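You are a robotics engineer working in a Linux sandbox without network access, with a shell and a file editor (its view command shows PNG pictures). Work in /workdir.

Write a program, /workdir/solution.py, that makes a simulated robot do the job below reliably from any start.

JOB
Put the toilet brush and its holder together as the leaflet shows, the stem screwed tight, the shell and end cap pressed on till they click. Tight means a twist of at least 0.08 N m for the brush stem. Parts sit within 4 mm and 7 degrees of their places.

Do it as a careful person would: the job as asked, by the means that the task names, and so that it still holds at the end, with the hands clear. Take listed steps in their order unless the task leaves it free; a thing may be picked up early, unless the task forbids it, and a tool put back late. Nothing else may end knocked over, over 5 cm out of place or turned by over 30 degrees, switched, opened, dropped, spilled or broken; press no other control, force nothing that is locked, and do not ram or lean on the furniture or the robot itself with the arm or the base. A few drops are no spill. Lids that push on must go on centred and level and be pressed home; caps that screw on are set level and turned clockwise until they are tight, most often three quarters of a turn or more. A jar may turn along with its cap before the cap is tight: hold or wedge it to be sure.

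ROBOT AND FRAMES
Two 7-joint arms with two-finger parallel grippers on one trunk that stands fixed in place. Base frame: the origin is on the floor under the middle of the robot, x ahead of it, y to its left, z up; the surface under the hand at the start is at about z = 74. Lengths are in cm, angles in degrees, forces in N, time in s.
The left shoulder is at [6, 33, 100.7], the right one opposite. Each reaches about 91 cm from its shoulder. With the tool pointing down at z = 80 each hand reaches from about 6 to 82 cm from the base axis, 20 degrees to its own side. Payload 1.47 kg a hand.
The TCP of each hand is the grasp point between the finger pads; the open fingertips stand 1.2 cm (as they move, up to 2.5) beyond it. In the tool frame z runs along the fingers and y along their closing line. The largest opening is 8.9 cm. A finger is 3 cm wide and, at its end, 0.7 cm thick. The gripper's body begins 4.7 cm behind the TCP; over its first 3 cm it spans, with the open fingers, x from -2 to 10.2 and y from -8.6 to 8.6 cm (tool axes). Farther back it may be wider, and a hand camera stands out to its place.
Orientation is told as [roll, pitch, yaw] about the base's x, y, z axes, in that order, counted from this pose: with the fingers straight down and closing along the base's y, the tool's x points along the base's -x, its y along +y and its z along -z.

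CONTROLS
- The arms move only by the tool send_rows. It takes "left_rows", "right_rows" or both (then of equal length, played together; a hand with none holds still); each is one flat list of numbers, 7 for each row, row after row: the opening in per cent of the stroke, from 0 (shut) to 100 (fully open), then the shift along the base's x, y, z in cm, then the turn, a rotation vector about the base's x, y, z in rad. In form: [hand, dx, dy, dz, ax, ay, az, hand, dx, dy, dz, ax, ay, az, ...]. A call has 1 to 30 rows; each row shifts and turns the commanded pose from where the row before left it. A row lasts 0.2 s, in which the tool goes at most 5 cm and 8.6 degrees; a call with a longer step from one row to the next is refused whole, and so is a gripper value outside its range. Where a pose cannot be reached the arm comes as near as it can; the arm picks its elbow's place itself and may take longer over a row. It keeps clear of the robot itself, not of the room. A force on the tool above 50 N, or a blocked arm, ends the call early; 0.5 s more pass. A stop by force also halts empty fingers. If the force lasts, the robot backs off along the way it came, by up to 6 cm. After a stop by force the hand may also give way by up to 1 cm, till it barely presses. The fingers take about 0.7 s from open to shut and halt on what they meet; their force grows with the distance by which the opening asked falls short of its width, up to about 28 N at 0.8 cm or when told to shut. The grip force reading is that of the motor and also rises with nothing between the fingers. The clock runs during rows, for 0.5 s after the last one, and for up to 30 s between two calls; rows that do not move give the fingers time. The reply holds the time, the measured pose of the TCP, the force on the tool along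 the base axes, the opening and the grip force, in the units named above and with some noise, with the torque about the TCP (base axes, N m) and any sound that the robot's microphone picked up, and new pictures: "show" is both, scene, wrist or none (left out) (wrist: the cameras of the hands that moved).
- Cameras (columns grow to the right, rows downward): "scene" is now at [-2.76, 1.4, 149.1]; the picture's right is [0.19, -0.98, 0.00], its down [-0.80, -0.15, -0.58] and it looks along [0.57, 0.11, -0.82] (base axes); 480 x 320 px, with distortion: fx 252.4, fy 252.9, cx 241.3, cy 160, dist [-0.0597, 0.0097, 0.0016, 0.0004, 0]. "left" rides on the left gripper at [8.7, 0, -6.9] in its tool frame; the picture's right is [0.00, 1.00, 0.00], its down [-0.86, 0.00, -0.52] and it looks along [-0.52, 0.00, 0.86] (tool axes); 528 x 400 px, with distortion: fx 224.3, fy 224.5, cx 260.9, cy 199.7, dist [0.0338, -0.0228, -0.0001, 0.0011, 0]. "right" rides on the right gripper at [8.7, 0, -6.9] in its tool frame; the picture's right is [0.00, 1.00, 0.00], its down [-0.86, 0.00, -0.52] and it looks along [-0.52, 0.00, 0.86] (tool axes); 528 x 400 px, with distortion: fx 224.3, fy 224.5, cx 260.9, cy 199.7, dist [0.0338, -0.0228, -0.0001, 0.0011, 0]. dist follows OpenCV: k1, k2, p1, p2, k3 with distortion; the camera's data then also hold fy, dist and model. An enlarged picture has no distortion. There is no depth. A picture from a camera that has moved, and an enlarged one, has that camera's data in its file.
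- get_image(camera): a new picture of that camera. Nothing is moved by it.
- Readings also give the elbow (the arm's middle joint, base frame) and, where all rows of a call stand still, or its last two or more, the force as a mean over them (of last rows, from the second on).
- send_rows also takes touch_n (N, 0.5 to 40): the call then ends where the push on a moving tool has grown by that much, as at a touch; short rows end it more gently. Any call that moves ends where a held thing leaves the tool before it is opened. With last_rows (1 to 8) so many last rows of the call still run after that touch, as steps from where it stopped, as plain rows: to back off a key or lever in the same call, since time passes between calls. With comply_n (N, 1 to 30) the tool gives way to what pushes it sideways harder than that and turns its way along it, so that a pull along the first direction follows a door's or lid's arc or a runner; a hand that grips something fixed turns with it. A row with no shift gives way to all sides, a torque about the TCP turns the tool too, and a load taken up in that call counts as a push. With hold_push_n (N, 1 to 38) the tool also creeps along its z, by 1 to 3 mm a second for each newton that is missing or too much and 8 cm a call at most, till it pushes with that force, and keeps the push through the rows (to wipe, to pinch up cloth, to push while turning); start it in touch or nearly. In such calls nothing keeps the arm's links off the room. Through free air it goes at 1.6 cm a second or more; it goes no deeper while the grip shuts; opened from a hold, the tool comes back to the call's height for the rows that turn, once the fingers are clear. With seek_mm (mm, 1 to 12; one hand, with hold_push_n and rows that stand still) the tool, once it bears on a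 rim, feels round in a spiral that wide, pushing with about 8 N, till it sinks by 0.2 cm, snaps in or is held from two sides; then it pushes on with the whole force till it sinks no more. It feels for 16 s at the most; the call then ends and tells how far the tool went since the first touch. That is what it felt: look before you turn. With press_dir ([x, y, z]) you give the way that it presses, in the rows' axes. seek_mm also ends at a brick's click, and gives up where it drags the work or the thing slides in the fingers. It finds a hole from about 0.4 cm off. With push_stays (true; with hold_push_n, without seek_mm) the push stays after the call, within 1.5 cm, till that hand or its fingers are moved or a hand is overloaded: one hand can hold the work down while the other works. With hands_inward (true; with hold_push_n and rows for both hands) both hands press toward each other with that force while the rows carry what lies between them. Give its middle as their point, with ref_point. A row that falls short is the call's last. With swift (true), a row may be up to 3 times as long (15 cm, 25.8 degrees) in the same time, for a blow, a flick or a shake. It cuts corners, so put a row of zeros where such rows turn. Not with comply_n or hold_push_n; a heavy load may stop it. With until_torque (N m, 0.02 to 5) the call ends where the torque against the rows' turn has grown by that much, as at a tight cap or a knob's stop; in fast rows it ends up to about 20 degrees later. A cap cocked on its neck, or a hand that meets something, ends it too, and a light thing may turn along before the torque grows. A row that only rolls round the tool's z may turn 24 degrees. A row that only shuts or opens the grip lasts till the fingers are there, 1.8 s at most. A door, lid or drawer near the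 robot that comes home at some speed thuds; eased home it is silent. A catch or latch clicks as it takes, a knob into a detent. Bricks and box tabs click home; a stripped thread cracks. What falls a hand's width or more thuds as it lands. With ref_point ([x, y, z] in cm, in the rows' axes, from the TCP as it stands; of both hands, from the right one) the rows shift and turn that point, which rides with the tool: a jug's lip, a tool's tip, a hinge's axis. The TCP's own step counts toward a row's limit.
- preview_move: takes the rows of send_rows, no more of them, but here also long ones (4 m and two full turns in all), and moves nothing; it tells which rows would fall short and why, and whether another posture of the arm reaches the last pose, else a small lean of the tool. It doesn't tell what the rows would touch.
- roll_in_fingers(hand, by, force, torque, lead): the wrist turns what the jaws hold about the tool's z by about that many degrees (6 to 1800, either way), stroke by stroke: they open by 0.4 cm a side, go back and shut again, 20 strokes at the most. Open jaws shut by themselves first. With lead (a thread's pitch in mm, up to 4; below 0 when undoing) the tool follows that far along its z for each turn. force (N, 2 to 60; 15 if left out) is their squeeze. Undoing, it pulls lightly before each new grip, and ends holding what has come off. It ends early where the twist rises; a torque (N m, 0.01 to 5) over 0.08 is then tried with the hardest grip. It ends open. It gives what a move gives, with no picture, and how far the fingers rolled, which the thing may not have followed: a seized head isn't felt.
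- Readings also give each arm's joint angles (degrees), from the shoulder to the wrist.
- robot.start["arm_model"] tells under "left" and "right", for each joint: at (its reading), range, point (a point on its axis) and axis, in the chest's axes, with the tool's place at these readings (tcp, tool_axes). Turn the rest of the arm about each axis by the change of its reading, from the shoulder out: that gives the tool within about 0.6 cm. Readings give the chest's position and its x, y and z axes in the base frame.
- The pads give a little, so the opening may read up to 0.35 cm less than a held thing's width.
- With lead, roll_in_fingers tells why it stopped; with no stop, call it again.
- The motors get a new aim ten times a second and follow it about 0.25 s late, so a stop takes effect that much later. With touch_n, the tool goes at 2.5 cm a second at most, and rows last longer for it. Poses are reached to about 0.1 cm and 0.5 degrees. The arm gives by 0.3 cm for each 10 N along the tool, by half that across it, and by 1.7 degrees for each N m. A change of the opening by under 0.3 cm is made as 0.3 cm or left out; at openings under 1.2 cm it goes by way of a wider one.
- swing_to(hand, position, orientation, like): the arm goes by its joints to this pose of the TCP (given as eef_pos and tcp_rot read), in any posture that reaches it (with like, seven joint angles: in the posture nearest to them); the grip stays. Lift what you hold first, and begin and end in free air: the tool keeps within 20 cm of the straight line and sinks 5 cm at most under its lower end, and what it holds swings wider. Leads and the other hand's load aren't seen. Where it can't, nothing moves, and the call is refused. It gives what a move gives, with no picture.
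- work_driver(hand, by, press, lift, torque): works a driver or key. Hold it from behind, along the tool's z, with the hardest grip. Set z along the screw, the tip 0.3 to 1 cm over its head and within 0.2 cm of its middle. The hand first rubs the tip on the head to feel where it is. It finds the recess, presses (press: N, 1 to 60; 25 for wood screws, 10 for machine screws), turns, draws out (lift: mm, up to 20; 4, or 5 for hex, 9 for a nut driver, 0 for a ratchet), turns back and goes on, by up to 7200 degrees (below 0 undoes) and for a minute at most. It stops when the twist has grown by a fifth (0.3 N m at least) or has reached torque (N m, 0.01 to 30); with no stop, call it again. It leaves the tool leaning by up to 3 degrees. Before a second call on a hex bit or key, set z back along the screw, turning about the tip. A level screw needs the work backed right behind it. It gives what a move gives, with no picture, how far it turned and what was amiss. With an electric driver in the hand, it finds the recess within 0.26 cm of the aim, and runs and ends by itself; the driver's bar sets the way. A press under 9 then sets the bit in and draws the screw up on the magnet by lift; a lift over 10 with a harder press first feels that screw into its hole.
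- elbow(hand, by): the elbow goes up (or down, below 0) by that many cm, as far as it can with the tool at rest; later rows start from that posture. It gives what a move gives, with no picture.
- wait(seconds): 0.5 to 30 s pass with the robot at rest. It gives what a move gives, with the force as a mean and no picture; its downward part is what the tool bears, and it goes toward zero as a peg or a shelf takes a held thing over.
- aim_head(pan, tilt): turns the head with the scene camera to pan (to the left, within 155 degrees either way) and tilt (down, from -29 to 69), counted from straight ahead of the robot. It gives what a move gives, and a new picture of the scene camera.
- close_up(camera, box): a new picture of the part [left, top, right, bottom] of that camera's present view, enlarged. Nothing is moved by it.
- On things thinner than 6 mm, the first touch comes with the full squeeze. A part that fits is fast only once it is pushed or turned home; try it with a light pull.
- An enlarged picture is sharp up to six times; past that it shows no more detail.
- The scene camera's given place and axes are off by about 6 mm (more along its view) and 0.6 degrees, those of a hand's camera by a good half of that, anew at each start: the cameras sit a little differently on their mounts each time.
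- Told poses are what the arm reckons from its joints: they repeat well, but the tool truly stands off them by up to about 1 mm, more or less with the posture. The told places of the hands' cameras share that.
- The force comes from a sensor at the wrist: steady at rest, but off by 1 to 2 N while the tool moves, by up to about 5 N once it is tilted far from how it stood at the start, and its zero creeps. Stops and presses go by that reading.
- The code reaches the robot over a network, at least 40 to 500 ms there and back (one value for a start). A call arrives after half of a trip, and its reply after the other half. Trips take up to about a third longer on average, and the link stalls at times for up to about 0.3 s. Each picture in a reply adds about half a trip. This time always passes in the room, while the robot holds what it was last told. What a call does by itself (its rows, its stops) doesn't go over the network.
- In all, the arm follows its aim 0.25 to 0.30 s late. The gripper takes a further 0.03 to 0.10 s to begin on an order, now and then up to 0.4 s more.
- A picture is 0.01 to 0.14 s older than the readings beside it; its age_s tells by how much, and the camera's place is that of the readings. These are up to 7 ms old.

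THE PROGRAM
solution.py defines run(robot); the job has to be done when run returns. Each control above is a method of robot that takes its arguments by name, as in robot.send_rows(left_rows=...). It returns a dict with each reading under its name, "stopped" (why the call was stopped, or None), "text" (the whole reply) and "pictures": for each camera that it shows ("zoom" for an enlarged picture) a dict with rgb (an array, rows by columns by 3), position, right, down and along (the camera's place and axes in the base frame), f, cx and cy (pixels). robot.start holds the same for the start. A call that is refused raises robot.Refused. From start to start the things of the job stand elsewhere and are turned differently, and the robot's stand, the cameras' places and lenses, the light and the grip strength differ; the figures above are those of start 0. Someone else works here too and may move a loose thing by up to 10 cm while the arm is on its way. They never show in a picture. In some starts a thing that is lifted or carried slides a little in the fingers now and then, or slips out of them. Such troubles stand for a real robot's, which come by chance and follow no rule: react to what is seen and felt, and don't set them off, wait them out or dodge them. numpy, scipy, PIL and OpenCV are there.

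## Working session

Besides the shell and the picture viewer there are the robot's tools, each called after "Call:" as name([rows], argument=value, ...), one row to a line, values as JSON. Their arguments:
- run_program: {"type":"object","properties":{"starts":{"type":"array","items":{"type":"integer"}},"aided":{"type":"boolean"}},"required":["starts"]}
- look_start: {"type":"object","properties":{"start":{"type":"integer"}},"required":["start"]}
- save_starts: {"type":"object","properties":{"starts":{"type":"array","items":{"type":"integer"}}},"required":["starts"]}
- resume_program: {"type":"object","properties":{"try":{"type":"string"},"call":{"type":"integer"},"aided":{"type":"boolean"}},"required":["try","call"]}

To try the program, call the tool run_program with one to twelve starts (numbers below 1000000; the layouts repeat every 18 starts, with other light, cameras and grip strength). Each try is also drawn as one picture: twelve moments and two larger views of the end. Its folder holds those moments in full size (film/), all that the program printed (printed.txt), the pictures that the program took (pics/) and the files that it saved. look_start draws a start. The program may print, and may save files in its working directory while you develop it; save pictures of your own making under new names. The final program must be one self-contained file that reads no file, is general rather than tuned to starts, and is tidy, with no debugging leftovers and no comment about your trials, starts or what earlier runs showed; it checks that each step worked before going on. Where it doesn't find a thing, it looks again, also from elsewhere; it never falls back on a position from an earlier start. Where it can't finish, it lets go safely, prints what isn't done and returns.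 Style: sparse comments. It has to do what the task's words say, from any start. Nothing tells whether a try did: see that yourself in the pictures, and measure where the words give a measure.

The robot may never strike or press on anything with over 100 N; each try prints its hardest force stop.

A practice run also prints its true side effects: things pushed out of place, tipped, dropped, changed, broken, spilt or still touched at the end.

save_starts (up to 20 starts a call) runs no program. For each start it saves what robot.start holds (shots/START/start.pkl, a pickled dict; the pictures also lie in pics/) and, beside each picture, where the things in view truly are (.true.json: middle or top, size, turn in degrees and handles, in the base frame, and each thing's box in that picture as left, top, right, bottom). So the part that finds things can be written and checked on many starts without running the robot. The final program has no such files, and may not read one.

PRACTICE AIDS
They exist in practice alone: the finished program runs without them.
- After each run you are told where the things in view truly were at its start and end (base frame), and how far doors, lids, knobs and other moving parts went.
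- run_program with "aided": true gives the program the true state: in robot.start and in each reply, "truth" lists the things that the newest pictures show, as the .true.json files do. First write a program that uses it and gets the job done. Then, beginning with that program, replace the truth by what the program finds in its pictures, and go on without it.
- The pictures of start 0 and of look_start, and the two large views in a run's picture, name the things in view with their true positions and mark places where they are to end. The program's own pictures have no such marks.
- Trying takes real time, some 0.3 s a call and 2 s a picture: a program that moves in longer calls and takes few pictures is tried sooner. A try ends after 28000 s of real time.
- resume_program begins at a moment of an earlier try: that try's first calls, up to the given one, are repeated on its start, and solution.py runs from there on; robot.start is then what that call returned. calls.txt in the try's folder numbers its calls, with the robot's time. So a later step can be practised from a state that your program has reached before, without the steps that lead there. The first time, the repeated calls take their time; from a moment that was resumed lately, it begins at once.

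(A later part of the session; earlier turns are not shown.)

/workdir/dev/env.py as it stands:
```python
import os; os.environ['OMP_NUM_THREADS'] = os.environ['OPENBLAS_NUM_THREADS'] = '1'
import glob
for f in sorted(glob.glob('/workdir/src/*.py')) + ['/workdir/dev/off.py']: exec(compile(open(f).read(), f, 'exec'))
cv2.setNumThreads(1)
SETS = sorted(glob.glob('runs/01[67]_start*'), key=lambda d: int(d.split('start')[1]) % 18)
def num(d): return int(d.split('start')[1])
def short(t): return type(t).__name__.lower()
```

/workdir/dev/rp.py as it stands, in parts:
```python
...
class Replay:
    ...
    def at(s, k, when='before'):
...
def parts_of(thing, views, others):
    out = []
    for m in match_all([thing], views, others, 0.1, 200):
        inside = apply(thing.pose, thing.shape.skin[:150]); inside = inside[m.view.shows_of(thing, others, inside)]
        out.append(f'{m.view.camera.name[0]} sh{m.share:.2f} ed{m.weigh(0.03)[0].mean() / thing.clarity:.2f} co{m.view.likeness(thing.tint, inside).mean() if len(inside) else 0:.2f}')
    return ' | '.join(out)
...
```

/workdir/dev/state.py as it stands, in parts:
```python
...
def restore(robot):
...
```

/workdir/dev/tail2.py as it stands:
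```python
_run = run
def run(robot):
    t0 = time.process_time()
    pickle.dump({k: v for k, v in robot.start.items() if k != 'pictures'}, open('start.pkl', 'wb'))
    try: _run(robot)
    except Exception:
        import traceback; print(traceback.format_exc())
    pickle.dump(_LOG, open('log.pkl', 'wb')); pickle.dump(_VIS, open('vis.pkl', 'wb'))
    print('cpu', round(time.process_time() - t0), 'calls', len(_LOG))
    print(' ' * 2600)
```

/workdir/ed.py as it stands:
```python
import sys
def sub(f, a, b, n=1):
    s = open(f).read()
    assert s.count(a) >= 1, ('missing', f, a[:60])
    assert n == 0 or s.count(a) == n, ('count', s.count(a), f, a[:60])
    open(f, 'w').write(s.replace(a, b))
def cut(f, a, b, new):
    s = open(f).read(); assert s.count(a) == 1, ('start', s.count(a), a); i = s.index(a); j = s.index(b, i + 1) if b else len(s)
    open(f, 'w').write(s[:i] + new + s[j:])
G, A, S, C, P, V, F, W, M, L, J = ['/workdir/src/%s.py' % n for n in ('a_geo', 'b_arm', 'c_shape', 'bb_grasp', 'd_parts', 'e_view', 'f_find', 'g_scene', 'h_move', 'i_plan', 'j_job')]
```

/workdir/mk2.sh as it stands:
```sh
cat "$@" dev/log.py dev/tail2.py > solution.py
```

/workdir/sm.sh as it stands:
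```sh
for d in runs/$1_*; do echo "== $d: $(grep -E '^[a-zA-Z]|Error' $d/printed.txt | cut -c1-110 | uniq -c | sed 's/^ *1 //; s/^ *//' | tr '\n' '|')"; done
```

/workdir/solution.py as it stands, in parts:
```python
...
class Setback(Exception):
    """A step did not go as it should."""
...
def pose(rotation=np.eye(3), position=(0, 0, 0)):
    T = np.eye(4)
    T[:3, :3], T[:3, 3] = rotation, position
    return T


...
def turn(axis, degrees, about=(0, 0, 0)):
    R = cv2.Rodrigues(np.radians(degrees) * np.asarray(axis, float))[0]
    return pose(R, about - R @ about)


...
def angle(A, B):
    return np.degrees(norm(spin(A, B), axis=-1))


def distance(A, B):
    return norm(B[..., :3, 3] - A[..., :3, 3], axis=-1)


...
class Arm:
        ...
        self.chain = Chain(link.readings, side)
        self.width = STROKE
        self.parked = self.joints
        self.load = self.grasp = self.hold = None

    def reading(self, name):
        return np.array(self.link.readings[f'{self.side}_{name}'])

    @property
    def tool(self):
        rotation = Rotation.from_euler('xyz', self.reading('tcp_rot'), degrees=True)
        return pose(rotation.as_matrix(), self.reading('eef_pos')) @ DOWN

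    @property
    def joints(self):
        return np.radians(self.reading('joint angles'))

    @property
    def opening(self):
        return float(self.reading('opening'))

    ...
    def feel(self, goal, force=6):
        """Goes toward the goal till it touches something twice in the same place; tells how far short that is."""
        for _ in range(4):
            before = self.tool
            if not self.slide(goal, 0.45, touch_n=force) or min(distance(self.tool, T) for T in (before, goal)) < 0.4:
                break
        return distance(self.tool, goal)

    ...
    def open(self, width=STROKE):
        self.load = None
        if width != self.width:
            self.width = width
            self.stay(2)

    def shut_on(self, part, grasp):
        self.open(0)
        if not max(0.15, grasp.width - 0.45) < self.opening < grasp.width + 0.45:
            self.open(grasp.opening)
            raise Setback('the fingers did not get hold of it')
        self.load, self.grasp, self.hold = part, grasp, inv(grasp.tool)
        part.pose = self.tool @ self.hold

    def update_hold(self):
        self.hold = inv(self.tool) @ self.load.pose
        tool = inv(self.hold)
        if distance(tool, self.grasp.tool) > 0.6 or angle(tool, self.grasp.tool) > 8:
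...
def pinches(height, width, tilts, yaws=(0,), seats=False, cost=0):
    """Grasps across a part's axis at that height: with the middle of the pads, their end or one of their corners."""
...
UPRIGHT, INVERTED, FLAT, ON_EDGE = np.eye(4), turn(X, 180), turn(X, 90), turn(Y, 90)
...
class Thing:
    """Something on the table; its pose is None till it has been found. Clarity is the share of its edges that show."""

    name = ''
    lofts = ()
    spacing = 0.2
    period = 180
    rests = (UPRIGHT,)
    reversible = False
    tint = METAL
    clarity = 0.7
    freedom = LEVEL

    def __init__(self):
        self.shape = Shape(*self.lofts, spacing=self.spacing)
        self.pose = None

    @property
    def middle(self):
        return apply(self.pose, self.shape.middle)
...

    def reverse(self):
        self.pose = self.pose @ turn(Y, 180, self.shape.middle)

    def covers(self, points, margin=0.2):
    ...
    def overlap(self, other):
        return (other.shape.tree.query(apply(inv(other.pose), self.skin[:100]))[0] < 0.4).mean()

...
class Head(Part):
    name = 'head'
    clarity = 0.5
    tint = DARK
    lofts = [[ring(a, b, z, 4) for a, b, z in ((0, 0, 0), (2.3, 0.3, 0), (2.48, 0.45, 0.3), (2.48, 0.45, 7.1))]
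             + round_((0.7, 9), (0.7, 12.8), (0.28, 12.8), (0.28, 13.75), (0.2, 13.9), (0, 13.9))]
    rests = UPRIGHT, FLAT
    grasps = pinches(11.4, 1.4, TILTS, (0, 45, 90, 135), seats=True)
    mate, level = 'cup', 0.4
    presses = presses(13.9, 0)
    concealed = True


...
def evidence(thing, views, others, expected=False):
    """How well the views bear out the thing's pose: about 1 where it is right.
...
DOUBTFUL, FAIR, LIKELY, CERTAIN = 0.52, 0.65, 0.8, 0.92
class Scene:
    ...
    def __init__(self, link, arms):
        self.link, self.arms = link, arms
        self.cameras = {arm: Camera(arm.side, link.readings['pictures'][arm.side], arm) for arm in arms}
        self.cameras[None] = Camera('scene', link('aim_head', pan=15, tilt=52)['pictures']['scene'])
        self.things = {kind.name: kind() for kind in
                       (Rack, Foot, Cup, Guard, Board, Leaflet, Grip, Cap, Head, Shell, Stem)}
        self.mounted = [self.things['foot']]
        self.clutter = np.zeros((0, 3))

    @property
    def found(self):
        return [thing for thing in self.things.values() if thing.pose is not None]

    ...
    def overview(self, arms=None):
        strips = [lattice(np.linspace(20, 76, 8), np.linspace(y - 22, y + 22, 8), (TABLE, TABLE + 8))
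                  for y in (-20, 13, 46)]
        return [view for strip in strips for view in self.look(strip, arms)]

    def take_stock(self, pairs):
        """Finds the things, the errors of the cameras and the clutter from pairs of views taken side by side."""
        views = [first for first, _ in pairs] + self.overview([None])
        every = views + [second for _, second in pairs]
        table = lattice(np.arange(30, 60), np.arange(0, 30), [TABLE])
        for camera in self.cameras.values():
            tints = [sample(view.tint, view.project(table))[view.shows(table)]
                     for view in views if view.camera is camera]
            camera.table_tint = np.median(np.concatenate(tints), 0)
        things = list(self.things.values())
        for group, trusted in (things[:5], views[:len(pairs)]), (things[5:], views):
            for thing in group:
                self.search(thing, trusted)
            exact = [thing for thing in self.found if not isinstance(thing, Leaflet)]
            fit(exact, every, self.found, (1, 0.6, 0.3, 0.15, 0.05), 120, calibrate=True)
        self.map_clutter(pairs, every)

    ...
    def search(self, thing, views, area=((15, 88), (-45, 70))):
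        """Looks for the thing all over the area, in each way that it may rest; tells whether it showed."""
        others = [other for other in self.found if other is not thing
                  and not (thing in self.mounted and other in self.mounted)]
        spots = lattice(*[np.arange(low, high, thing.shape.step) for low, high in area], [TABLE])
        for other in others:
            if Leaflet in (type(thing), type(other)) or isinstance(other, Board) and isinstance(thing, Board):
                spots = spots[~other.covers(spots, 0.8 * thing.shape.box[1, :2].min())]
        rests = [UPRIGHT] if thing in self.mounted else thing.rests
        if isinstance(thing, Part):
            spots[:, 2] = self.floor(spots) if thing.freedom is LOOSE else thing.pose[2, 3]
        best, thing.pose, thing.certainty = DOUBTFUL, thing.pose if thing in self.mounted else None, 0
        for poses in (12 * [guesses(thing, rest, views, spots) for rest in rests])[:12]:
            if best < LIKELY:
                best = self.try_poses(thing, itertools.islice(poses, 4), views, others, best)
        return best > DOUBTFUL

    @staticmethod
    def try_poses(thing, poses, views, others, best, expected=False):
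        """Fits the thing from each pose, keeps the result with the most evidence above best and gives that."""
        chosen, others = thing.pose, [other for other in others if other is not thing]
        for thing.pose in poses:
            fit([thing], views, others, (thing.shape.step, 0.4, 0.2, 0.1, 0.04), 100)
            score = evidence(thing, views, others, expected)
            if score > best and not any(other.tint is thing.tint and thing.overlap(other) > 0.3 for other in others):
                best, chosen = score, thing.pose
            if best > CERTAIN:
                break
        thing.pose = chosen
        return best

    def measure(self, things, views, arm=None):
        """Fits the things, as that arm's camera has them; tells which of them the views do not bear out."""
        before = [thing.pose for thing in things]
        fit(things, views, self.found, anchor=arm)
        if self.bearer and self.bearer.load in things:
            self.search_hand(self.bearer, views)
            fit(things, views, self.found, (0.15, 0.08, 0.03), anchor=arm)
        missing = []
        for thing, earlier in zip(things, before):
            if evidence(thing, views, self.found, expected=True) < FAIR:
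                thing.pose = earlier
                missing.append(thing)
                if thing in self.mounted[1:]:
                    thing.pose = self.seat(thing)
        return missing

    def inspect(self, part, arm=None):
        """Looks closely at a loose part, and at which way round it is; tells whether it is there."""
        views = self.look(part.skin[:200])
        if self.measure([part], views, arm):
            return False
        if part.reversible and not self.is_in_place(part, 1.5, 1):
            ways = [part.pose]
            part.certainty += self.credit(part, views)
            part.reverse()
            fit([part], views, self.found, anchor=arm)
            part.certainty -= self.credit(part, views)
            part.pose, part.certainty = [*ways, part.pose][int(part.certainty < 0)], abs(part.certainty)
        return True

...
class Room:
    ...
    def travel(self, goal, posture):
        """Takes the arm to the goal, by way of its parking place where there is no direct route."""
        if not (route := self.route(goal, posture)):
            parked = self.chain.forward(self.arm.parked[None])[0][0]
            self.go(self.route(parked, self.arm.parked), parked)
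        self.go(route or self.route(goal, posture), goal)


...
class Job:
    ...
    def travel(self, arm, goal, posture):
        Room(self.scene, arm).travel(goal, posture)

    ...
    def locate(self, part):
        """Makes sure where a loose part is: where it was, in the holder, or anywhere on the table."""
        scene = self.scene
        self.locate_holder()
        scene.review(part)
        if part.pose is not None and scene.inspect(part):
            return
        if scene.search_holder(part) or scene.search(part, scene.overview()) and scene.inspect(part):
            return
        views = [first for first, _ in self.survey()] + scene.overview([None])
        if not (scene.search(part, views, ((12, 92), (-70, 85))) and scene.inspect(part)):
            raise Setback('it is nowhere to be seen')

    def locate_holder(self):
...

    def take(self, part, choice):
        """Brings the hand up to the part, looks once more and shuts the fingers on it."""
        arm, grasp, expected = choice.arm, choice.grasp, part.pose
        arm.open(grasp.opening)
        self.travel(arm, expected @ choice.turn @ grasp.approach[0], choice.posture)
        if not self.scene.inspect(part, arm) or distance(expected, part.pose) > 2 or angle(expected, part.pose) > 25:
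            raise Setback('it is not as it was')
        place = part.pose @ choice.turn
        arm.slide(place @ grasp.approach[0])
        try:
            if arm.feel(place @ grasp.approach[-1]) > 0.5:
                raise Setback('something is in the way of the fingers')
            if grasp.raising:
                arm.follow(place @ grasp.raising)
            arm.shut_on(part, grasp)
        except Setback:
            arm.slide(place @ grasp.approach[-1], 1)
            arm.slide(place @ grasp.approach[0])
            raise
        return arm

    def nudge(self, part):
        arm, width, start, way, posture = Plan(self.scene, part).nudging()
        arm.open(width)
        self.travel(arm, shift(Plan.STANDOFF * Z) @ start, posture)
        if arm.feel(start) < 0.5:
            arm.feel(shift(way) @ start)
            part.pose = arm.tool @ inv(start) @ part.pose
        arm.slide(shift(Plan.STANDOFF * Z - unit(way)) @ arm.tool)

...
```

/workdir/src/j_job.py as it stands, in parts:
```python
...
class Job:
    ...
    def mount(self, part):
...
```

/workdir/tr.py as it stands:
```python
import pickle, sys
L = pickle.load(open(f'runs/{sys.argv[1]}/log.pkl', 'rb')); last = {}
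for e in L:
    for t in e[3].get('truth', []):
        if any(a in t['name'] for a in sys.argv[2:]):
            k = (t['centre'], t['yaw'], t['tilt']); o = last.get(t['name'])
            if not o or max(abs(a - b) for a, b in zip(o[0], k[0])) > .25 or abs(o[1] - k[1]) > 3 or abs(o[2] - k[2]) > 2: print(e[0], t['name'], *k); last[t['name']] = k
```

View /workdir/runs/039_start1010/film.png

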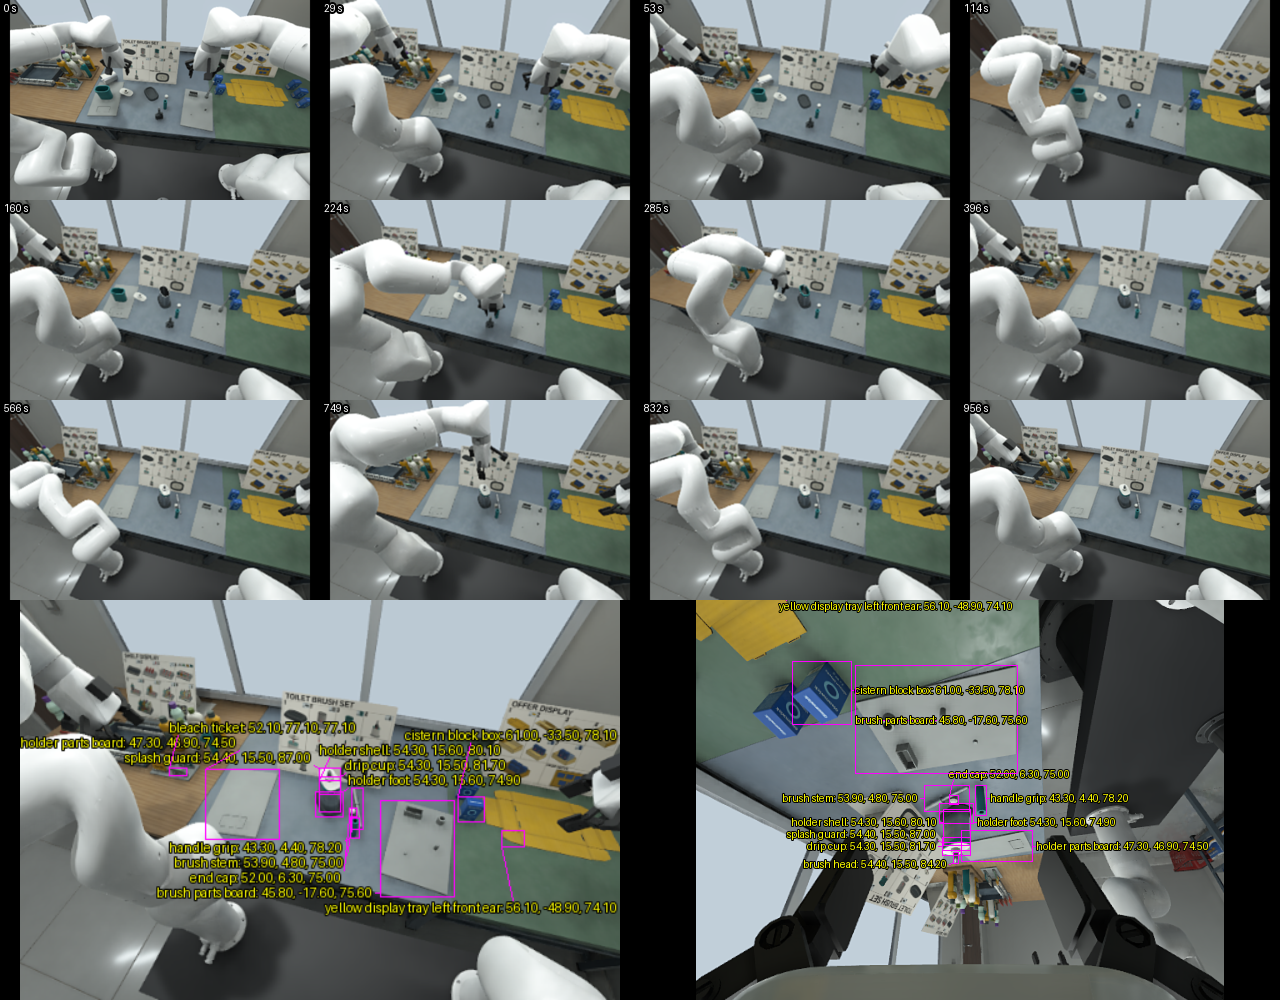

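```bash
cd /workdir; cp solution.py /workdir/dev/final_039.py; bash mk2.sh src/*.py; grep -v -E 's (send_rows|swing_to|close_up|get_image)$' runs/039_start1012/calls.txt | head
```

```text
1 1.2 s aim_head
316 413.2 s roll_in_fingers
320 449.9 s roll_in_fingers
324 472.9 s roll_in_fingers
```

Call:
run_program(starts=[1010,1012], aided=true)

```text
start 1010: the program ran to its end; ended at 743 s after 484 calls; force stops 0; side effects: none; picture: runs/040_start1010/film.png
truly, at the start (base frame, cm): holder foot middle [54.2, 15.6, 74.9], turned -145.0 degrees; drip cup middle [47.3, 46.9, 79.6], turned -84.0 degrees; brush head middle [35.0, 7.3, 80.9], turned -76.0 degrees; splash guard middle [53.0, 33.8, 75.6], turned -105.0 degrees; handle grip middle [43.3, 4.4, 78.2], turned 44.0 degrees; holder shell middle [64.7, 50.9, 77.4], turned -129.0 degrees; brush stem middle [55.2, -24.1, 83.0], turned -96.0 degrees; end cap middle [52.6, 4.2, 75.0], turned -129.0 degrees; holder parts board middle [47.3, 46.9, 74.5], turned -84.0 degrees; brush parts board middle [45.8, -17.6, 75.6], turned -96.0 degrees; brush leaflet middle [75.1, 18.9, 87.3], turned -91.0 degrees; cistern block box middle [61.0, -33.5, 78.1], turned -86.0 degrees; cistern block box middle [70.0, -33.0, 78.1], turned -96.0 degrees
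truly, at the end (base frame, cm): holder foot middle [54.0, 15.2, 74.9], turned -140.0 degrees; drip cup middle [54.0, 15.3, 81.7], turned -142.0 degrees; brush head middle [54.1, 15.3, 84.2], turned -141.0 degrees; splash guard middle [54.1, 15.3, 87.0], turned -142.0 degrees; handle grip middle [54.1, 15.3, 101.3], turned 107.0 degrees; holder shell middle [54.0, 15.2, 80.1], turned -140.0 degrees; brush stem middle [54.1, 15.3, 98.3], turned 39.0 degrees; end cap middle [54.1, 15.3, 106.6], turned -62.0 degrees; cistern block box middle [61.0, -33.5, 78.1], turned -86.0 degrees; brush parts board middle [45.8, -17.6, 75.6], turned -96.0 degrees; holder parts board middle [47.3, 46.9, 74.5], turned -84.0 degrees; yellow display tray left front ear middle [56.1, -48.9, 74.1], turned to 0.0 degrees (shut 90.0, open 0.0); bleach ticket middle [53.6, 77.2, 77.1], turned -90.0 degrees
truly, parts that move: yellow display tray left front ear turns from 90 (shut) to 0 (open) degrees: 0 at the start, 0 to 0 on the way, 0 at the end; yellow display tray left inner wall turns from 90 (shut) to 0 (open) degrees: 0 at the start, 0 to 0 on the way, 0 at the end; yellow display tray left wall top turns from 90 (shut) to 0 (open) degrees: 0 at the start, 0 to 0 on the way, 0 at the end; yellow display tray left outer wall turns from 90 (shut) to 0 (open) degrees: 0 at the start, 0 to 0 on the way, 0 at the end; yellow display tray front wall turns from 90 (shut) to 0 (open) degrees: 0 at the start, 0 to 0 on the way, 0 at the end; yellow display tray left back ear turns from 90 (shut) to 0 (open) degrees: 0 at the start, 0 to 0 on the way, 0 at the end

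start 1012: the program ran to its end; ended at 665 s after 502 calls; force stops 0; side effects: none; picture: runs/040_start1012/film.png
truly, at the start (base frame, cm): holder foot middle [55.6, 22.2, 74.9], turned -150.0 degrees; drip cup middle [47.6, 46.9, 79.6], turned 74.0 degrees; brush head middle [63.5, 4.3, 80.9], turned 140.0 degrees; splash guard middle [37.4, 14.5, 75.2], turned 131.0 degrees; handle grip middle [53.4, -20.0, 79.0], turned -84.0 degrees; holder shell middle [73.1, 55.4, 76.9], turned -99.0 degrees; brush stem middle [57.6, -16.8, 83.0], turned -86.0 degrees; end cap middle [54.7, 32.5, 75.0], turned -55.0 degrees; brush parts board middle [47.2, -12.0, 75.6], turned -86.0 degrees; brush leaflet middle [77.8, 20.9, 87.3], turned -91.0 degrees; holder parts board middle [46.0, 51.1, 74.5], turned -76.0 degrees; cistern block box middle [61.0, -28.5, 78.1], turned -86.0 degrees
truly, at the end (base frame, cm): holder foot middle [55.5, 21.9, 74.9], turned -147.0 degrees; drip cup middle [55.5, 22.0, 81.7], turned 32.0 degrees; brush head middle [55.5, 21.9, 84.2], turned -147.0 degrees; splash guard middle [55.5, 21.9, 87.0], turned -148.0 degrees; handle grip middle [55.5, 21.9, 101.3], turned -130.0 degrees; holder shell middle [55.5, 21.9, 80.1], turned 33.0 degrees; brush stem middle [55.5, 21.9, 98.3], turned -16.0 degrees; end cap middle [55.5, 21.9, 106.6], turned -167.0 degrees; cistern block box middle [61.0, -28.5, 78.1], turned -86.0 degrees; holder parts board middle [46.0, 51.1, 74.5], turned -76.0 degrees; yellow display tray left front ear middle [56.1, -43.9, 74.1], turned to 0.0 degrees (shut 90.0, open 0.0); brush parts board middle [47.2, -12.0, 75.6], turned -86.0 degrees
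truly, parts that move: yellow display tray left front ear turns from 90 (shut) to 0 (open) degrees: 0 at the start, 0 to 0 on the way, 0 at the end; yellow display tray left inner wall turns from 90 (shut) to 0 (open) degrees: 0 at the start, 0 to 0 on the way, 0 at the end; yellow display tray left wall top turns from 90 (shut) to 0 (open) degrees: 0 at the start, 0 to 0 on the way, 0 at the end; yellow display tray left outer wall turns from 90 (shut) to 0 (open) degrees: 0 at the start, 0 to 0 on the way, 0 at the end; yellow display tray front wall turns from 90 (shut) to 0 (open) degrees: 0 at the start, 0 to 0 on the way, 0 at the end; yellow display tray left back ear turns from 90 (shut) to 0 (open) degrees: 0 at the start, 0 to 0 on the way, 0 at the end
```

```bash
cd /workdir && cut -c1-250 dev/mkres.py | head -12; ls dev/x*.py | tail -3; cat $(ls dev/x*.py | tail -1) | cut -c1-200; bash sm.sh 040; grep -n -A1 '>> attempt stem' runs/040_start1010/printed.txt | cut -c1-80; awk '$1>=270 && $1<=440 {printf "%s", ($1%10==0 ? " "$1":" : "") substr($4,1,2) " "}' runs/039_start1010/calls.txt
```

```text
import pickle, sys, base64
run, call = sys.argv[1], int(sys.argv[2])
st = pickle.load(open(f'/workdir/runs/{run}/start.pkl', 'rb'))
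V = [v for v in pickle.load(open(f'/workdir/runs/{run}/vis.pkl', 'rb')) if v['n'] <= call][-1]
blob = base64.b64encode(pickle.dumps(dict(model=st['arm_model'], poses=V['after'], cams=V['cams'], mounted=V['mounted'], clutter=V['clutter'])))
open('/workdir/dev/state.py', 'w').write(f'''
import pickle, base64
STATE = pickle.loads(base64.b64decode({blob!r}))
def restore(robot):
    pics = {{}}
    for side in ('left', 'right'):
        r = robot.get_image(camera=side); pics.update(r['pictures'])
dev/x7.py
dev/x8.py
dev/x9.py
def run(robot):
    g = Rig1(robot); L, R = 'left', 'right'
    g.goto(R, pose(turn(Z, 90) @ DOWN, [40, -40, 112]))
    f, fy, _ = tr(g, 'holder foot')
    t = g.truth['holder shell']; c = np.array(t['centre'])
    w = turn(Z, t['yaw']) @ X; d = np.cross(w, Z)
    phi = np.radians(40); z = d * np.cos(phi) - Z * np.sin(phi); n = d * np.sin(phi) + Z * np.cos(phi)
    def hook(th, gap=0, sgn=1):
        th = np.radians(th)
        Q = c + d * 5.25 - Z * 2.9 + d * (-10.5 * np.cos(th) + 5.6 * np.sin(th)) + Z * (10.5 * np.sin(th) + 5.6 * np.cos(th))
        return frame(z, sgn * w, Q + n * (1.8 - gap) + z * (2.4 - tipz(3.6)))
    for sg in (1, -1):
        g.goto(L, lookpose(c - sg * d * 5.25, 26, t['yaw'] - 90 * sg, 50)); g.zoom(L, c - sg * d * 5.25, 4)
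    g.goto(L, lookpose(c, 30, t['yaw'], 80), lookpose(c, 30, t['yaw'] + 180, 80)); g.zoom(L, c, 6)
    g.grip(L, 3.6)
    T = g.goto(L, *[up(back(hook(0, .7, s), 5), 12) for s in (1, -1)]); sg = np.sign(T[:3, 0] @ w)
    G = hook(0, .7, sg)
    g.line(L, back(G, 5)); g.line(L, G, touch_n=4)
    P = np.array([G[:3, 3]] + [hook(th, 0, sg)[:3, 3] for th in np.linspace(0, 33, 12)])
    r = g.call('send_rows', left_rows=[float(v) for dp in np.diff(P, axis=0) for v in (g.open[L], *dp, 0, 0, 0)], show='wrist'); g.note(r, L); g.see('holder shell')
    g.grip(L, 0, show='wrist'); g.see('holder shell'); g.shift(L, [0, 0, 14], step=3); g.see('holder shell')
    T = g.goto(L, *tops([f[0], f[1], 100], (fy, fy + 180)))
    over(g, L, 'holder shell', f, fy)
    g.shift(L, [0, 0, -12]); ft = over(g, L, 'holder shell', f, fy)
    g.shift(L, [0, 0, -4], touch_n=6, step=.2); g.see('holder shell', 'holder foot')
    g.grip(L, 2.5); g.shift(L, [0, 0, 5]); g.grip(L, 6.8)
    T = g.tool(L); g.line(L, pose(turn(Z, 45) @ T[:3, :3], [f[0], f[1], 89]))
    g.shift(L, [0, 0, -3], touch_n=4, step=.2)
    for n in (15, 25, 32, 38):
        still(g, L, 4, hold_push_n=n)
    g.see('holder shell'); g.shift(L, [0, 0, 4]); g.shift(L, [0, 0, 14])
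    g.goto(L, lookpose([f[0], f[1], 84], 24, fy + 80, 45)); g.zoom(L, [f[0], f[1], 85], 3.5)
== runs/040_start1010: stem: it is not tight yet|The brush and its holder are put together.|cpu 73 calls 484|
== runs/040_start1012: stem: it is not tight yet|The brush and its holder are put together.|cpu 72 calls 501|
274:>> attempt stem
275- #217 pic close_up left
--
408:>> attempt stem
409- #323 pic close_up left
 270:cl cl cl cl cl cl cl cl cl cl  280:cl cl cl cl cl cl cl cl cl cl  290:se sw sw sw sw sw se se se se  300:sw sw sw sw sw se se cl cl cl  310:cl cl cl cl cl cl cl cl cl cl  320:cl cl cl cl cl cl cl cl cl cl  330:cl sw sw sw se ge se ge sw sw  340:se ge se ge sw sw se ge se ge  350:sw sw se sw sw sw se ge se ge  360:sw sw sw se ge se ge sw sw se  370:ge se ge sw se cl cl cl cl cl  380:se sw sw se se se se se se sw  390:sw se se cl cl cl cl cl cl cl  400:cl cl cl cl cl cl cl cl cl cl  410:cl cl cl cl cl cl sw sw sw se  420:ge se ge sw sw se ge se ge sw  430:sw se ge se ge sw sw se sw sw  440:sw 
```

```bash
cd /workdir && awk '$1>=215 && $1<=270 {printf "%s", ($1%10==0 ? " "$1":" : "") substr($4,1,2) " "}' runs/039_start1010/calls.txt; python3 dev/mkres.py 040_start1010 225; cat > dev/y1.py <<'E'
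def run(robot):
    job = restore(robot); sc = job.scene
    sc.things['stem'].pose = None
    try: job.mount(sc.things['stem'])
    except Setback as e: print('END', e)
E
bash mk2.sh src/*.py dev/state.py dev/y1.py; cat dev/rp.py | cut -c1-220
```

```text
se se sw sw sw  220:se se cl cl cl cl cl cl cl cl  230:cl cl cl cl se se sw sw sw se  240:cl cl se se se se sw sw sw sw  250:sw se se sw sw se se cl cl cl  260:cl cl cl cl cl cl cl cl cl cl  270:cl 225 ['foot', 'shell', 'cup', 'head', 'guard']
exec(open('dev/env.py').read()); exec(open('dev/fake.py').read())
import warnings; warnings.filterwarnings('ignore', message='Gimbal')
class Replay:
    def __init__(s, run):
        s.d = d = 'runs/' + run; s.log = pickle.load(open(d + '/log.pkl', 'rb')); s.vis = pickle.load(open(d + '/vis.pkl', 'rb'))
        files = [f for f in sorted(glob.glob(f'{d}/pics/*.png'), key=lambda f: int(f.split('/')[-1].split('_')[0])) if '/000_' not in f]
        s.files = dict(zip([e[0] for e in s.log if e[4]], files))
        s.job = fake_job(d); s.sc = s.job.scene; s.cams = {c.name: c for c in s.sc.cameras.values()}
        s.cams['scene'].mount = told_pose(readpic(files[0]))
    def view(s, n):
        e = s.log[n - 1]; s.job.link.readings.update(e[3])
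        return View(s.cams[e[2]['camera']], readpic(s.files[n]), s.sc.figures)
    def at(s, k, when='before'):
        v = s.vis[k]
        for n, (e, t) in v['cams'].items(): s.cams[n].error, s.cams[n].table_tint = e, t
        s.sc.mounted = [s.sc.things[n] for n in v['mounted']]; s.sc.clutter = v['clutter']
        for n, t in s.sc.things.items():
            t.pose = v[when][n]
            if isinstance(t, Part): t.freedom = MOUNTED if t in s.sc.mounted else LOOSE
        views = [s.view(n) for n in v['views']]
        if when == 'after':
            for w, p in zip(views, v['vposes']): w.pose = p
        s.arm = s.job.link.arms.get(v['arm'])
        p = s.sc.things[v['things'][0]]
        for a in s.job.arms:
            a.load = None
            rows = [e[2][a.side + '_rows'] for e in s.log[:v['n']] if a.side + '_rows' in e[2]]
            if when == 'before' and isinstance(p, Part) and p.pose is not None and rows[-1][0] == 0 and a.opening > 0.15 and norm(p.skin - a.tool[:3, 3], axis=1).min() < 3.5:
                a.load, a.hold = p, inv(a.tool) @ p.pose
        return [s.sc.things[n] for n in v['things']], views
    def truth(s, k, name):
        n = s.vis[k]['n']; tr = [u for e in s.log[n - 3:n] for u in e[3].get('truth', []) if u['name'] == NAMES[name]]
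        return tr[-1] if tr else None
def parts_of(thing, views, others):
    out = []
    for m in match_all([thing], views, others, 0.1, 200):
        inside = apply(thing.pose, thing.shape.skin[:150]); inside = inside[m.view.shows_of(thing, others, inside)]
        out.append(f'{m.view.camera.name[0]} sh{m.share:.2f} ed{m.weigh(0.03)[0].mean() / thing.clarity:.2f} co{m.view.likeness(thing.tint, inside).mean() if len(inside) else 0:.2f}')
    return ' | '.join(out)
if __name__ == '__main__':
    R = Replay(sys.argv[1]); ims = []
    for k in map(int, sys.argv[2:]):
        things, views = R.at(k, 'after'); things = [t for t in things if t.pose is not None]
        for t in things: print(k, t.name, parts_of(t, views, R.sc.found))
        row = [draw(v, things, R.sc.found, s=1.5, robot=True) for v in views][-6:]
        ims += row + [np.zeros((10, 10, 3), np.uint8)] * (-len(row) % 3)
    sheet(ims, 3, (500, 378))
```

Call:
resume_program(try="039_start1010", call=252, aided=true)

```text
start 1010: the program ran to its end; ended at 709 s after 302 calls; force stops 0; side effects: none; picture: runs/041_start1010/film.png
truly, at the start (base frame, cm): holder foot middle [54.2, 15.6, 74.9], turned -145.0 degrees; drip cup middle [47.3, 46.9, 79.6], turned -84.0 degrees; brush head middle [35.0, 7.3, 80.9], turned -76.0 degrees; splash guard middle [53.0, 33.8, 75.6], turned -105.0 degrees; handle grip middle [43.3, 4.4, 78.2], turned 44.0 degrees; holder shell middle [64.7, 50.9, 77.4], turned -129.0 degrees; brush stem middle [55.2, -24.1, 83.0], turned -96.0 degrees; end cap middle [52.6, 4.2, 75.0], turned -129.0 degrees; holder parts board middle [47.3, 46.9, 74.5], turned -84.0 degrees; brush parts board middle [45.8, -17.6, 75.6], turned -96.0 degrees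; brush leaflet middle [75.1, 18.9, 87.3], turned -91.0 degrees; cistern block box middle [61.0, -33.5, 78.1], turned -86.0 degrees; cistern block box middle [70.0, -33.0, 78.1], turned -96.0 degrees
truly, at the end (base frame, cm): holder foot middle [54.3, 15.6, 74.9], turned -145.0 degrees; drip cup middle [54.3, 15.5, 81.7], turned -145.0 degrees; brush head middle [54.4, 15.5, 84.2], turned -144.0 degrees; splash guard middle [54.4, 15.5, 87.0], turned -145.0 degrees; handle grip middle [43.3, 4.4, 78.2], turned 44.0 degrees; holder shell middle [54.3, 15.6, 80.1], turned -145.0 degrees; brush stem middle [53.9, 4.8, 75.0], turned 113.0 degrees; end cap middle [52.0, 6.3, 75.0], turned -126.0 degrees; bleach ticket middle [53.6, 77.2, 77.1], turned -90.0 degrees; toilet cleaner ticket middle [58.4, 77.2, 77.1], turned -90.0 degrees; ticket board middle [56.0, 82.0, 75.0], turned -90.0 degrees; bathroom cleaner ticket middle [53.6, 86.8, 77.1], turned -90.0 degrees; floor cleaner ticket middle [58.4, 86.8, 77.1], turned -90.0 degrees; small floor cleaner bottle middle [66.6, 79.0, 82.9], turned -100.0 degrees; small toilet cleaner bottle middle [66.6, 70.1, 82.9], turned 78.0 degrees; small bathroom cleaner bottle middle [66.6, 87.8, 82.9], turned 96.0 degrees
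truly, parts that move: yellow display tray left front ear turns from 90 (shut) to 0 (open) degrees: 0 at the start, 0 to 0 on the way, 0 at the end; yellow display tray left inner wall turns from 90 (shut) to 0 (open) degrees: 0 at the start, 0 to 0 on the way, 0 at the end; yellow display tray left wall top turns from 90 (shut) to 0 (open) degrees: 0 at the start, 0 to 0 on the way, 0 at the end; yellow display tray left outer wall turns from 90 (shut) to 0 (open) degrees: 0 at the start, 0 to 0 on the way, 0 at the end; yellow display tray front wall turns from 90 (shut) to 0 (open) degrees: 0 at the start, 0 to 0 on the way, 0 at the end; yellow display tray left back ear turns from 90 (shut) to 0 (open) degrees: 0 at the start, 0 to 0 on the way, 0 at the end
```

```bash
cd /workdir && d=$(ls -d runs/041*); grep -E '^(stem|END|<<|>> (take|survey))|V[0-9]+ [a-z]+ [a-z]+ stem' $d/printed.txt | cut -c1-140 | head -70; python3 tr.py ${d#runs/} stem cap | head -30
```

```text
  V4 search lrslrslrs stem [54.08  4.91 75.  ] l85 e0.73/0.74 err[0.2 0.1 0. ]
  V5 measure lrs stem [54.08  4.91 75.  ] l85 e0.56/0.58 err[0.2 0.1 0. ]
>> survey
  V6 search lllrrrsss stem [52.32 80.57 74.68] l90 e0.93/0.96 err[-1.6 75.8 -0.3]
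  V7 measure rs stem [51.91 79.55 75.26] l91 e0.69/0.72 err[-2.  74.7  0.3]
>> take stem 
  V8 measure lrs stem [51.91 79.55 75.26] l91 e0.41/0.43 err[-2.  74.7  0.3]
stem: it is not as it was
  V11 measure rs stem [51.89 79.58 75.27] l91 e0.70/0.72 err[-2.  74.8  0.3]
>> take stem 
  V12 measure lrs stem [51.89 79.58 75.27] l91 e0.35/0.36 err[-2.  74.8  0.3]
stem: it is not as it was
  V15 measure rs stem [51.87 79.5  75.29] l91 e0.69/0.71 err[-2.  74.7  0.3]
>> take stem 
  V16 measure lrs stem [51.87 79.5  75.29] l91 e0.35/0.37 err[-2.  74.7  0.3]
stem: it is not as it was
  V19 measure rs stem [51.85 79.47 75.31] l91 e0.68/0.71 err[-2.  74.7  0.3]
>> take stem 
  V20 measure lrs stem [51.85 79.47 75.31] l91 e0.32/0.33 err[-2.  74.7  0.3]
stem: it is not as it was
  V23 measure rs stem [51.88 79.51 75.27] l91 e0.70/0.73 err[-2.  74.7  0.3]
>> take stem 
  V24 measure lrs stem [51.88 79.51 75.27] l91 e0.29/0.30 err[-2.  74.7  0.3]
stem: it is not as it was
  V27 measure rs stem [51.86 79.47 75.3 ] l91 e0.70/0.73 err[-2.  74.7  0.3]
>> take stem 
  V28 measure lrs stem [51.86 79.47 75.3 ] l91 e0.35/0.36 err[-2.  74.7  0.3]
stem: it is not as it was
  V31 measure rs stem [51.88 79.51 75.29] l91 e0.69/0.72 err[-2.  74.7  0.3]
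>> take stem 
  V32 measure lrs stem [51.88 79.51 75.29] l91 e0.32/0.33 err[-2.  74.7  0.3]
stem: it is not as it was
  V35 measure rs stem [51.9  79.55 75.26] l91 e0.71/0.74 err[-2.  74.7  0.3]
>> take stem 
  V36 measure lrs stem [51.9  79.55 75.26] l91 e0.36/0.37 err[-2.  74.7  0.3]
stem: it is not as it was
  V39 measure rs stem [51.92 79.59 75.23] l91 e0.71/0.74 err[-2.  74.8  0.2]
>> take stem 
  V40 measure lrs stem [51.92 79.59 75.23] l91 e0.31/0.32 err[-2.  74.8  0.2]
stem: it is not as it was
  V43 measure rs stem [51.91 79.57 75.23] l91 e0.70/0.73 err[-2.  74.8  0.2]
>> take stem 
  V44 measure lrs stem [51.91 79.57 75.23] l91 e0.41/0.42 err[-2.  74.8  0.2]
stem: it is not as it was
  V47 measure rs stem [51.89 79.52 75.27] l91 e0.70/0.73 err[-2.  74.7  0.3]
>> take stem 
  V48 measure lrs stem [51.89 79.52 75.27] l91 e0.32/0.33 err[-2.  74.7  0.3]
stem: it is not as it was
  V51 measure rs stem [51.95 79.99 75.16] l91 e0.72/0.74 err[-2.  75.2  0.2]
>> take stem 
  V52 measure lrs stem [51.95 79.99 75.16] l91 e0.33/0.34 err[-2.  75.2  0.2]
stem: it is not as it was
END the stem could not be put in its place
1 brush stem [53.9, 4.8, 75.0] 113.0 93
1 end cap [52.0, 6.3, 75.0] -126.0 0
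```

```bash
cd /workdir && cp runs/040_start1010/start.pkl runs/041_start1010/start.pkl; ls runs/041_start1010/pics | head -8; cat src/*.py > solution.py; python3 dev/rp.py 041_start1010 5 7 8 2>&1 | tail -5
```

```text
289_left.json
289_left.png
290_right.json
290_right.png
292_scene.json
292_scene.png
296_zoom.json
296_zoom.png
  File "<string>", line 19, in fake_job
  File "/workdir/dev/off.py", line 12, in readpic
    p = json.load(open(f[:-4] + '.json')); p['rgb'] = np.array(Image.open(f).convert('RGB')); return p
                  ~~~~^^^^^^^^^^^^^^^^^^
FileNotFoundError: [Errno 2] No such file or directory: 'runs/041_start1010/pics/000_scene.json'
```

```bash
cd /workdir && cat > dev/fixres.py <<'E'
# makes a resumed run replayable: fixres.py resumed_run full_run
import sys, shutil, glob, os
a, b = ('/workdir/runs/' + x for x in sys.argv[1:3])
shutil.copy(b + '/start.pkl', a + '/start.pkl')
if not os.path.exists(a + '/pics/000_left.png'):
    for f in sorted(glob.glob(a + '/pics/*.png'), key=lambda f: int(f.split('/')[-1].split('_')[0]))[:2]: os.rename(f, f + '.old')
    for f in glob.glob(b + '/pics/000_*'): shutil.copy(f, a + '/pics/')
E
python3 dev/fixres.py 041_start1010 040_start1010; python3 dev/rp.py 041_start1010 5 7 8 2>&1 | tail -5
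```

```text
5 stem l sh0.32 ed0.73 co0.57 | r sh0.99 ed0.64 co0.62 | s sh0.90 ed0.48 co0.70
7 stem r sh1.00 ed0.62 co0.70 | s sh1.00 ed0.84 co0.65
8 stem l sh1.00 ed0.04 co0.44 | r sh1.00 ed0.56 co0.58 | s sh0.55 ed0.90 co0.56
```

View /workdir/pics/m1.png

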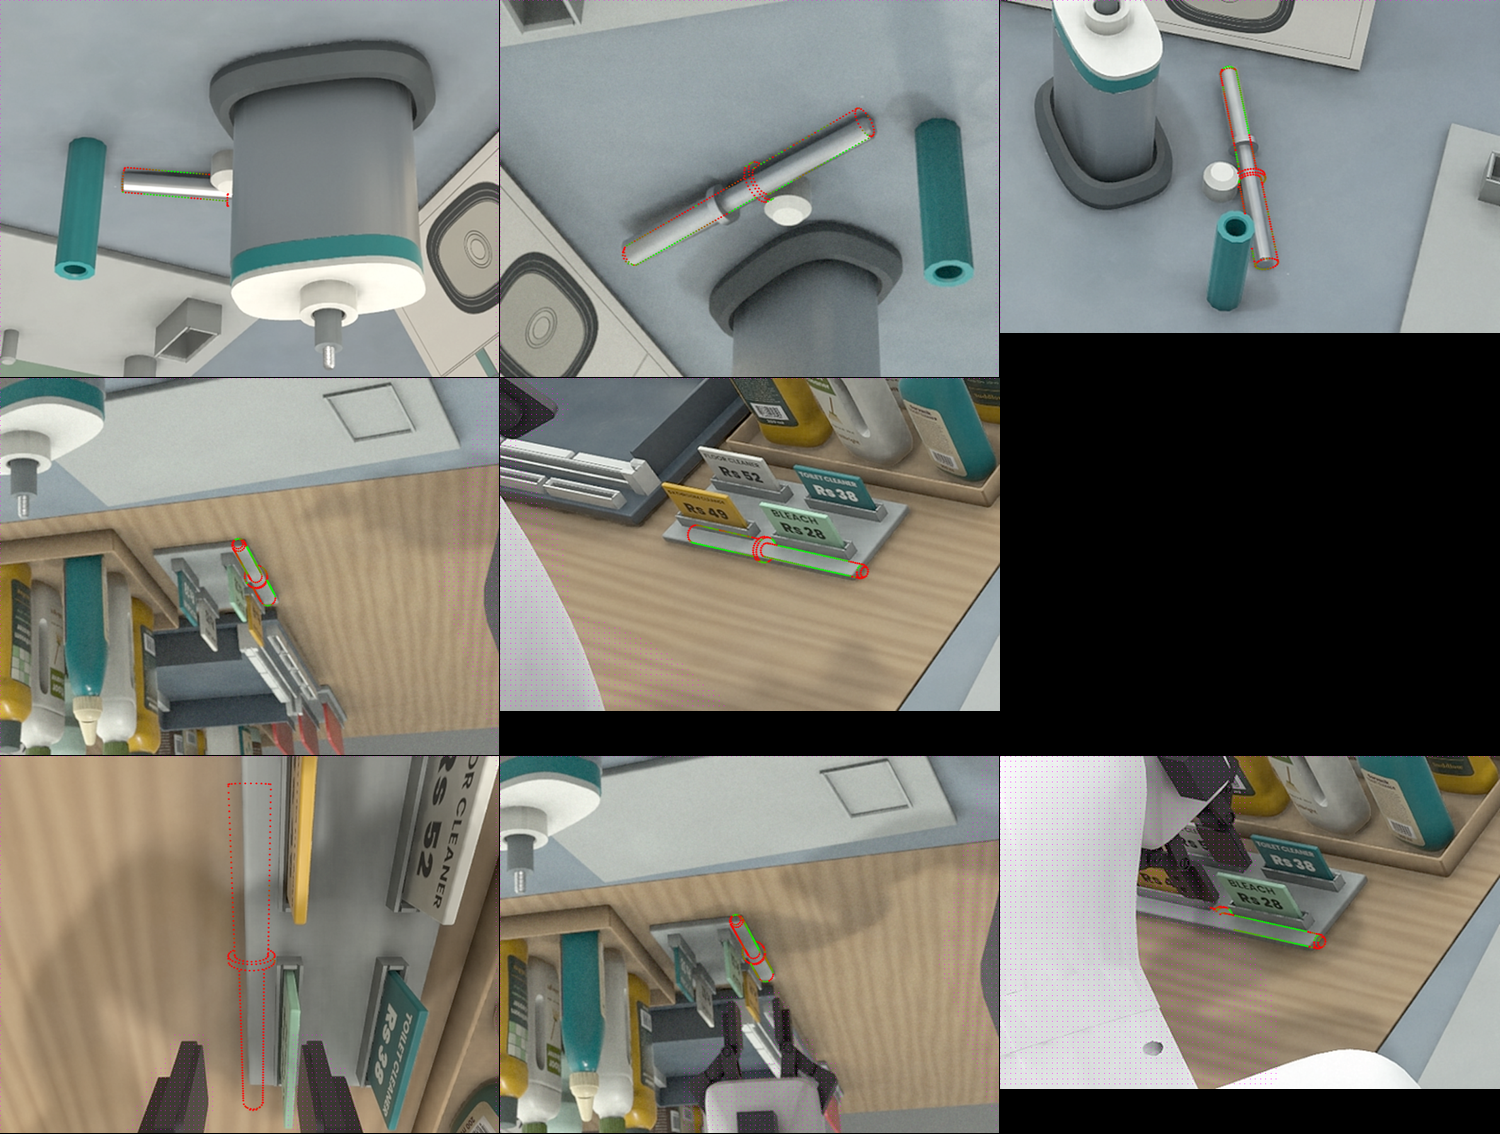

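```bash
cd /workdir && cat > /tmp/e.py <<'E'
from ed import *
sub(P, """        self.pose = None

    @property
    def middle(self):""", """        self.pose = self.origin = None
        self.misses = []

    @property
    def middle(self):""")
sub(P, '''    """Something on the table; its pose is None till it has been found. Clarity is the share of its edges that show."""
''', '''    """Something on the table; its pose is None till it has been found. Clarity is the share of its edges that show.

    Its origin is where a hand first got hold of it; its misses are where a hand came for it in vain.
    """
''')
sub(P, """    def reverse(self):""", """    @property
    def doubt(self):
        return sum(0.15 for miss in self.misses if norm(miss - self.middle) < 3)

    def reverse(self):""")
sub(P, """    rests = UPRIGHT, FLAT
    grasps = (pinches(15.2""", """    rests = UPRIGHT, FLAT
    reversible = True
    grasps = (pinches(15.2""")
sub(A, """        part.pose = self.tool @ self.hold

    def update_hold""", """        part.pose = self.tool @ self.hold
        if part.origin is None:
            part.origin = part.middle

    def update_hold""")
sub(W, """        self.clutter = np.zeros((0, 3))
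""", """        self.clutter = np.zeros((0, 3))
        self.first_views = []
""")
sub(W, "        views = [first for first, _ in pairs] + self.overview([None])\n", "        views = self.first_views = [first for first, _ in pairs] + self.overview([None])\n")
sub(W, """        return best > DOUBTFUL

    @staticmethod
    def try_poses(thing, poses""", """        if best > DOUBTFUL and isinstance(thing, Stem):
            best = self.try_poses(thing, [thing.reversed], views, others, best)
        return best > DOUBTFUL

    def try_poses(self, thing, poses""")
sub(W, """            score = evidence(thing, views, others, expected)
            if score > best and not any(other.tint is thing.tint and thing.overlap(other) > 0.3 for other in others):
""", """            score = evidence(thing, views, others, expected) - (0 if expected else thing.doubt)
            if score > best and not self.is_lookalike(thing, others):
""")
sub(W, """    def measure(self, things""", '''    def is_lookalike(self, thing, others):
        """Tells whether another thing is in its place, or something that was there before it had been moved."""
        if any(other.tint is thing.tint and thing.overlap(other) > 0.3 for other in others):
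            return True
        moved = thing.origin is not None and norm(thing.middle - thing.origin) > thing.shape.radius
        return moved and evidence(thing, self.first_views, ()) > FAIR

    def measure(self, things''')
sub(P, """    def reverse(self):
        self.pose = self.pose @ turn(Y, 180, self.shape.middle)
""", """    @property
    def reversed(self):
        return self.pose @ turn(Y, 180, self.shape.middle)
""")
sub(W, "            part.reverse()\n", "            part.pose = part.reversed\n")
sub(J, """                part.reverse()
                part.certainty = 1
""", """                part.pose, part.certainty = part.reversed, 1
""")
sub(J, "        if part.pose is not None and scene.inspect(part):", "        if part.pose is not None and not part.doubt and scene.inspect(part):")
sub(J, """        if not (scene.search(part, views, ((12, 92), (-70, 85))) and scene.inspect(part)):
            raise Setback('it is nowhere to be seen')
""", """        if not scene.search(part, views, ((12, 92), (-70, 85))):
            raise Setback('it is nowhere to be seen')
        scene.inspect(part)
""")
sub(J, """    def take(self, part, choice):
        \"\"\"Brings the hand up to the part, looks once more and shuts the fingers on it.\"\"\"
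        arm, grasp, expected = choice.arm, choice.grasp, part.pose
        arm.open(grasp.opening)
        self.travel(arm, expected @ choice.turn @ grasp.approach[0], choice.posture)
        if not self.scene.inspect(part, arm) or distance(expected, part.pose) > 2 or angle(expected, part.pose) > 25:
            raise Setback('it is not as it was')
""", """    def confirm(self, part, arm):
        \"\"\"Looks at the part once more, from the hand that has come up to it.\"\"\"
        expected = part.pose
        if not self.scene.inspect(part, arm):
            part.misses.append(part.middle)
            raise Setback('it is not where it was seen')
        if distance(expected, part.pose) > 2 or angle(expected, part.pose) > 25:
            raise Setback('it is not as it was')

    def take(self, part, choice):
        arm, grasp = choice.arm, choice.grasp
        arm.open(grasp.opening)
        self.travel(arm, part.pose @ choice.turn @ grasp.approach[0], choice.posture)
        self.confirm(part, arm)
""")
sub(J, """        if arm.feel(start) < 0.5:
""", """        self.confirm(part, arm)
        if arm.feel(start) < 0.5:
""")
E
PYTHONPATH=. python3 /tmp/e.py; cat src/*.py > solution.py; grep -n 'reverse()' -r src dev/*.py | grep -v final_ | cut -c1-80
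cat > dev/t31.py <<'E'
exec(open('dev/rp.py').read().split("if __name__")[0])
R0 = Replay('040_start1010'); _, first = R0.at(10)
R = Replay('041_start1010'); sc = R.sc
for k in (4, 6):
    (stem,), views = R.at(k); sc.first_views = first; stem.origin = np.array([55.2, -24.1, 83])
    t0 = time.time(); print(len(first), sc.search(stem, views, ((12, 92), (-70, 85))) if k == 6 else sc.search(stem, views), stem.middle, stem.pose[:3, 2], evidence(stem, views, sc.found), evidence(stem, first, ()), time.time() - t0)
    p = stem.pose; _, views = R.at(5); stem.pose = p; sc.look = lambda *a: views
    print(sc.inspect(stem), stem.certainty, parts_of(stem, views, sc.found))
E
python3 dev/t31.py
```

```text
dev/t12.py:7:    if lean(c.pose) > 90: c.reverse()
dev/t18.py:11:            ims += [draw(v, [t], sc.found, s=1.5, robot=True) for 
dev/t20.py:13:        t.shape, t.pose = sh, P; fit([t], views, found, anchor=arm
9 True [53.96  5.02 74.9 ] [-0.95 -0.32 -0.06] 0.7686862888382291 0.06454362594922879 12.990960359573364Traceback (most recent call last):
  File "/workdir/dev/t31.py", line 7, in <module>
    p = stem.pose; _, views = R.at(5); stem.pose = p; sc.look = lambda *a: views
                              ~~~~^^^
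  File "<string>", line 28, in at
IndexError: list index out of range
```

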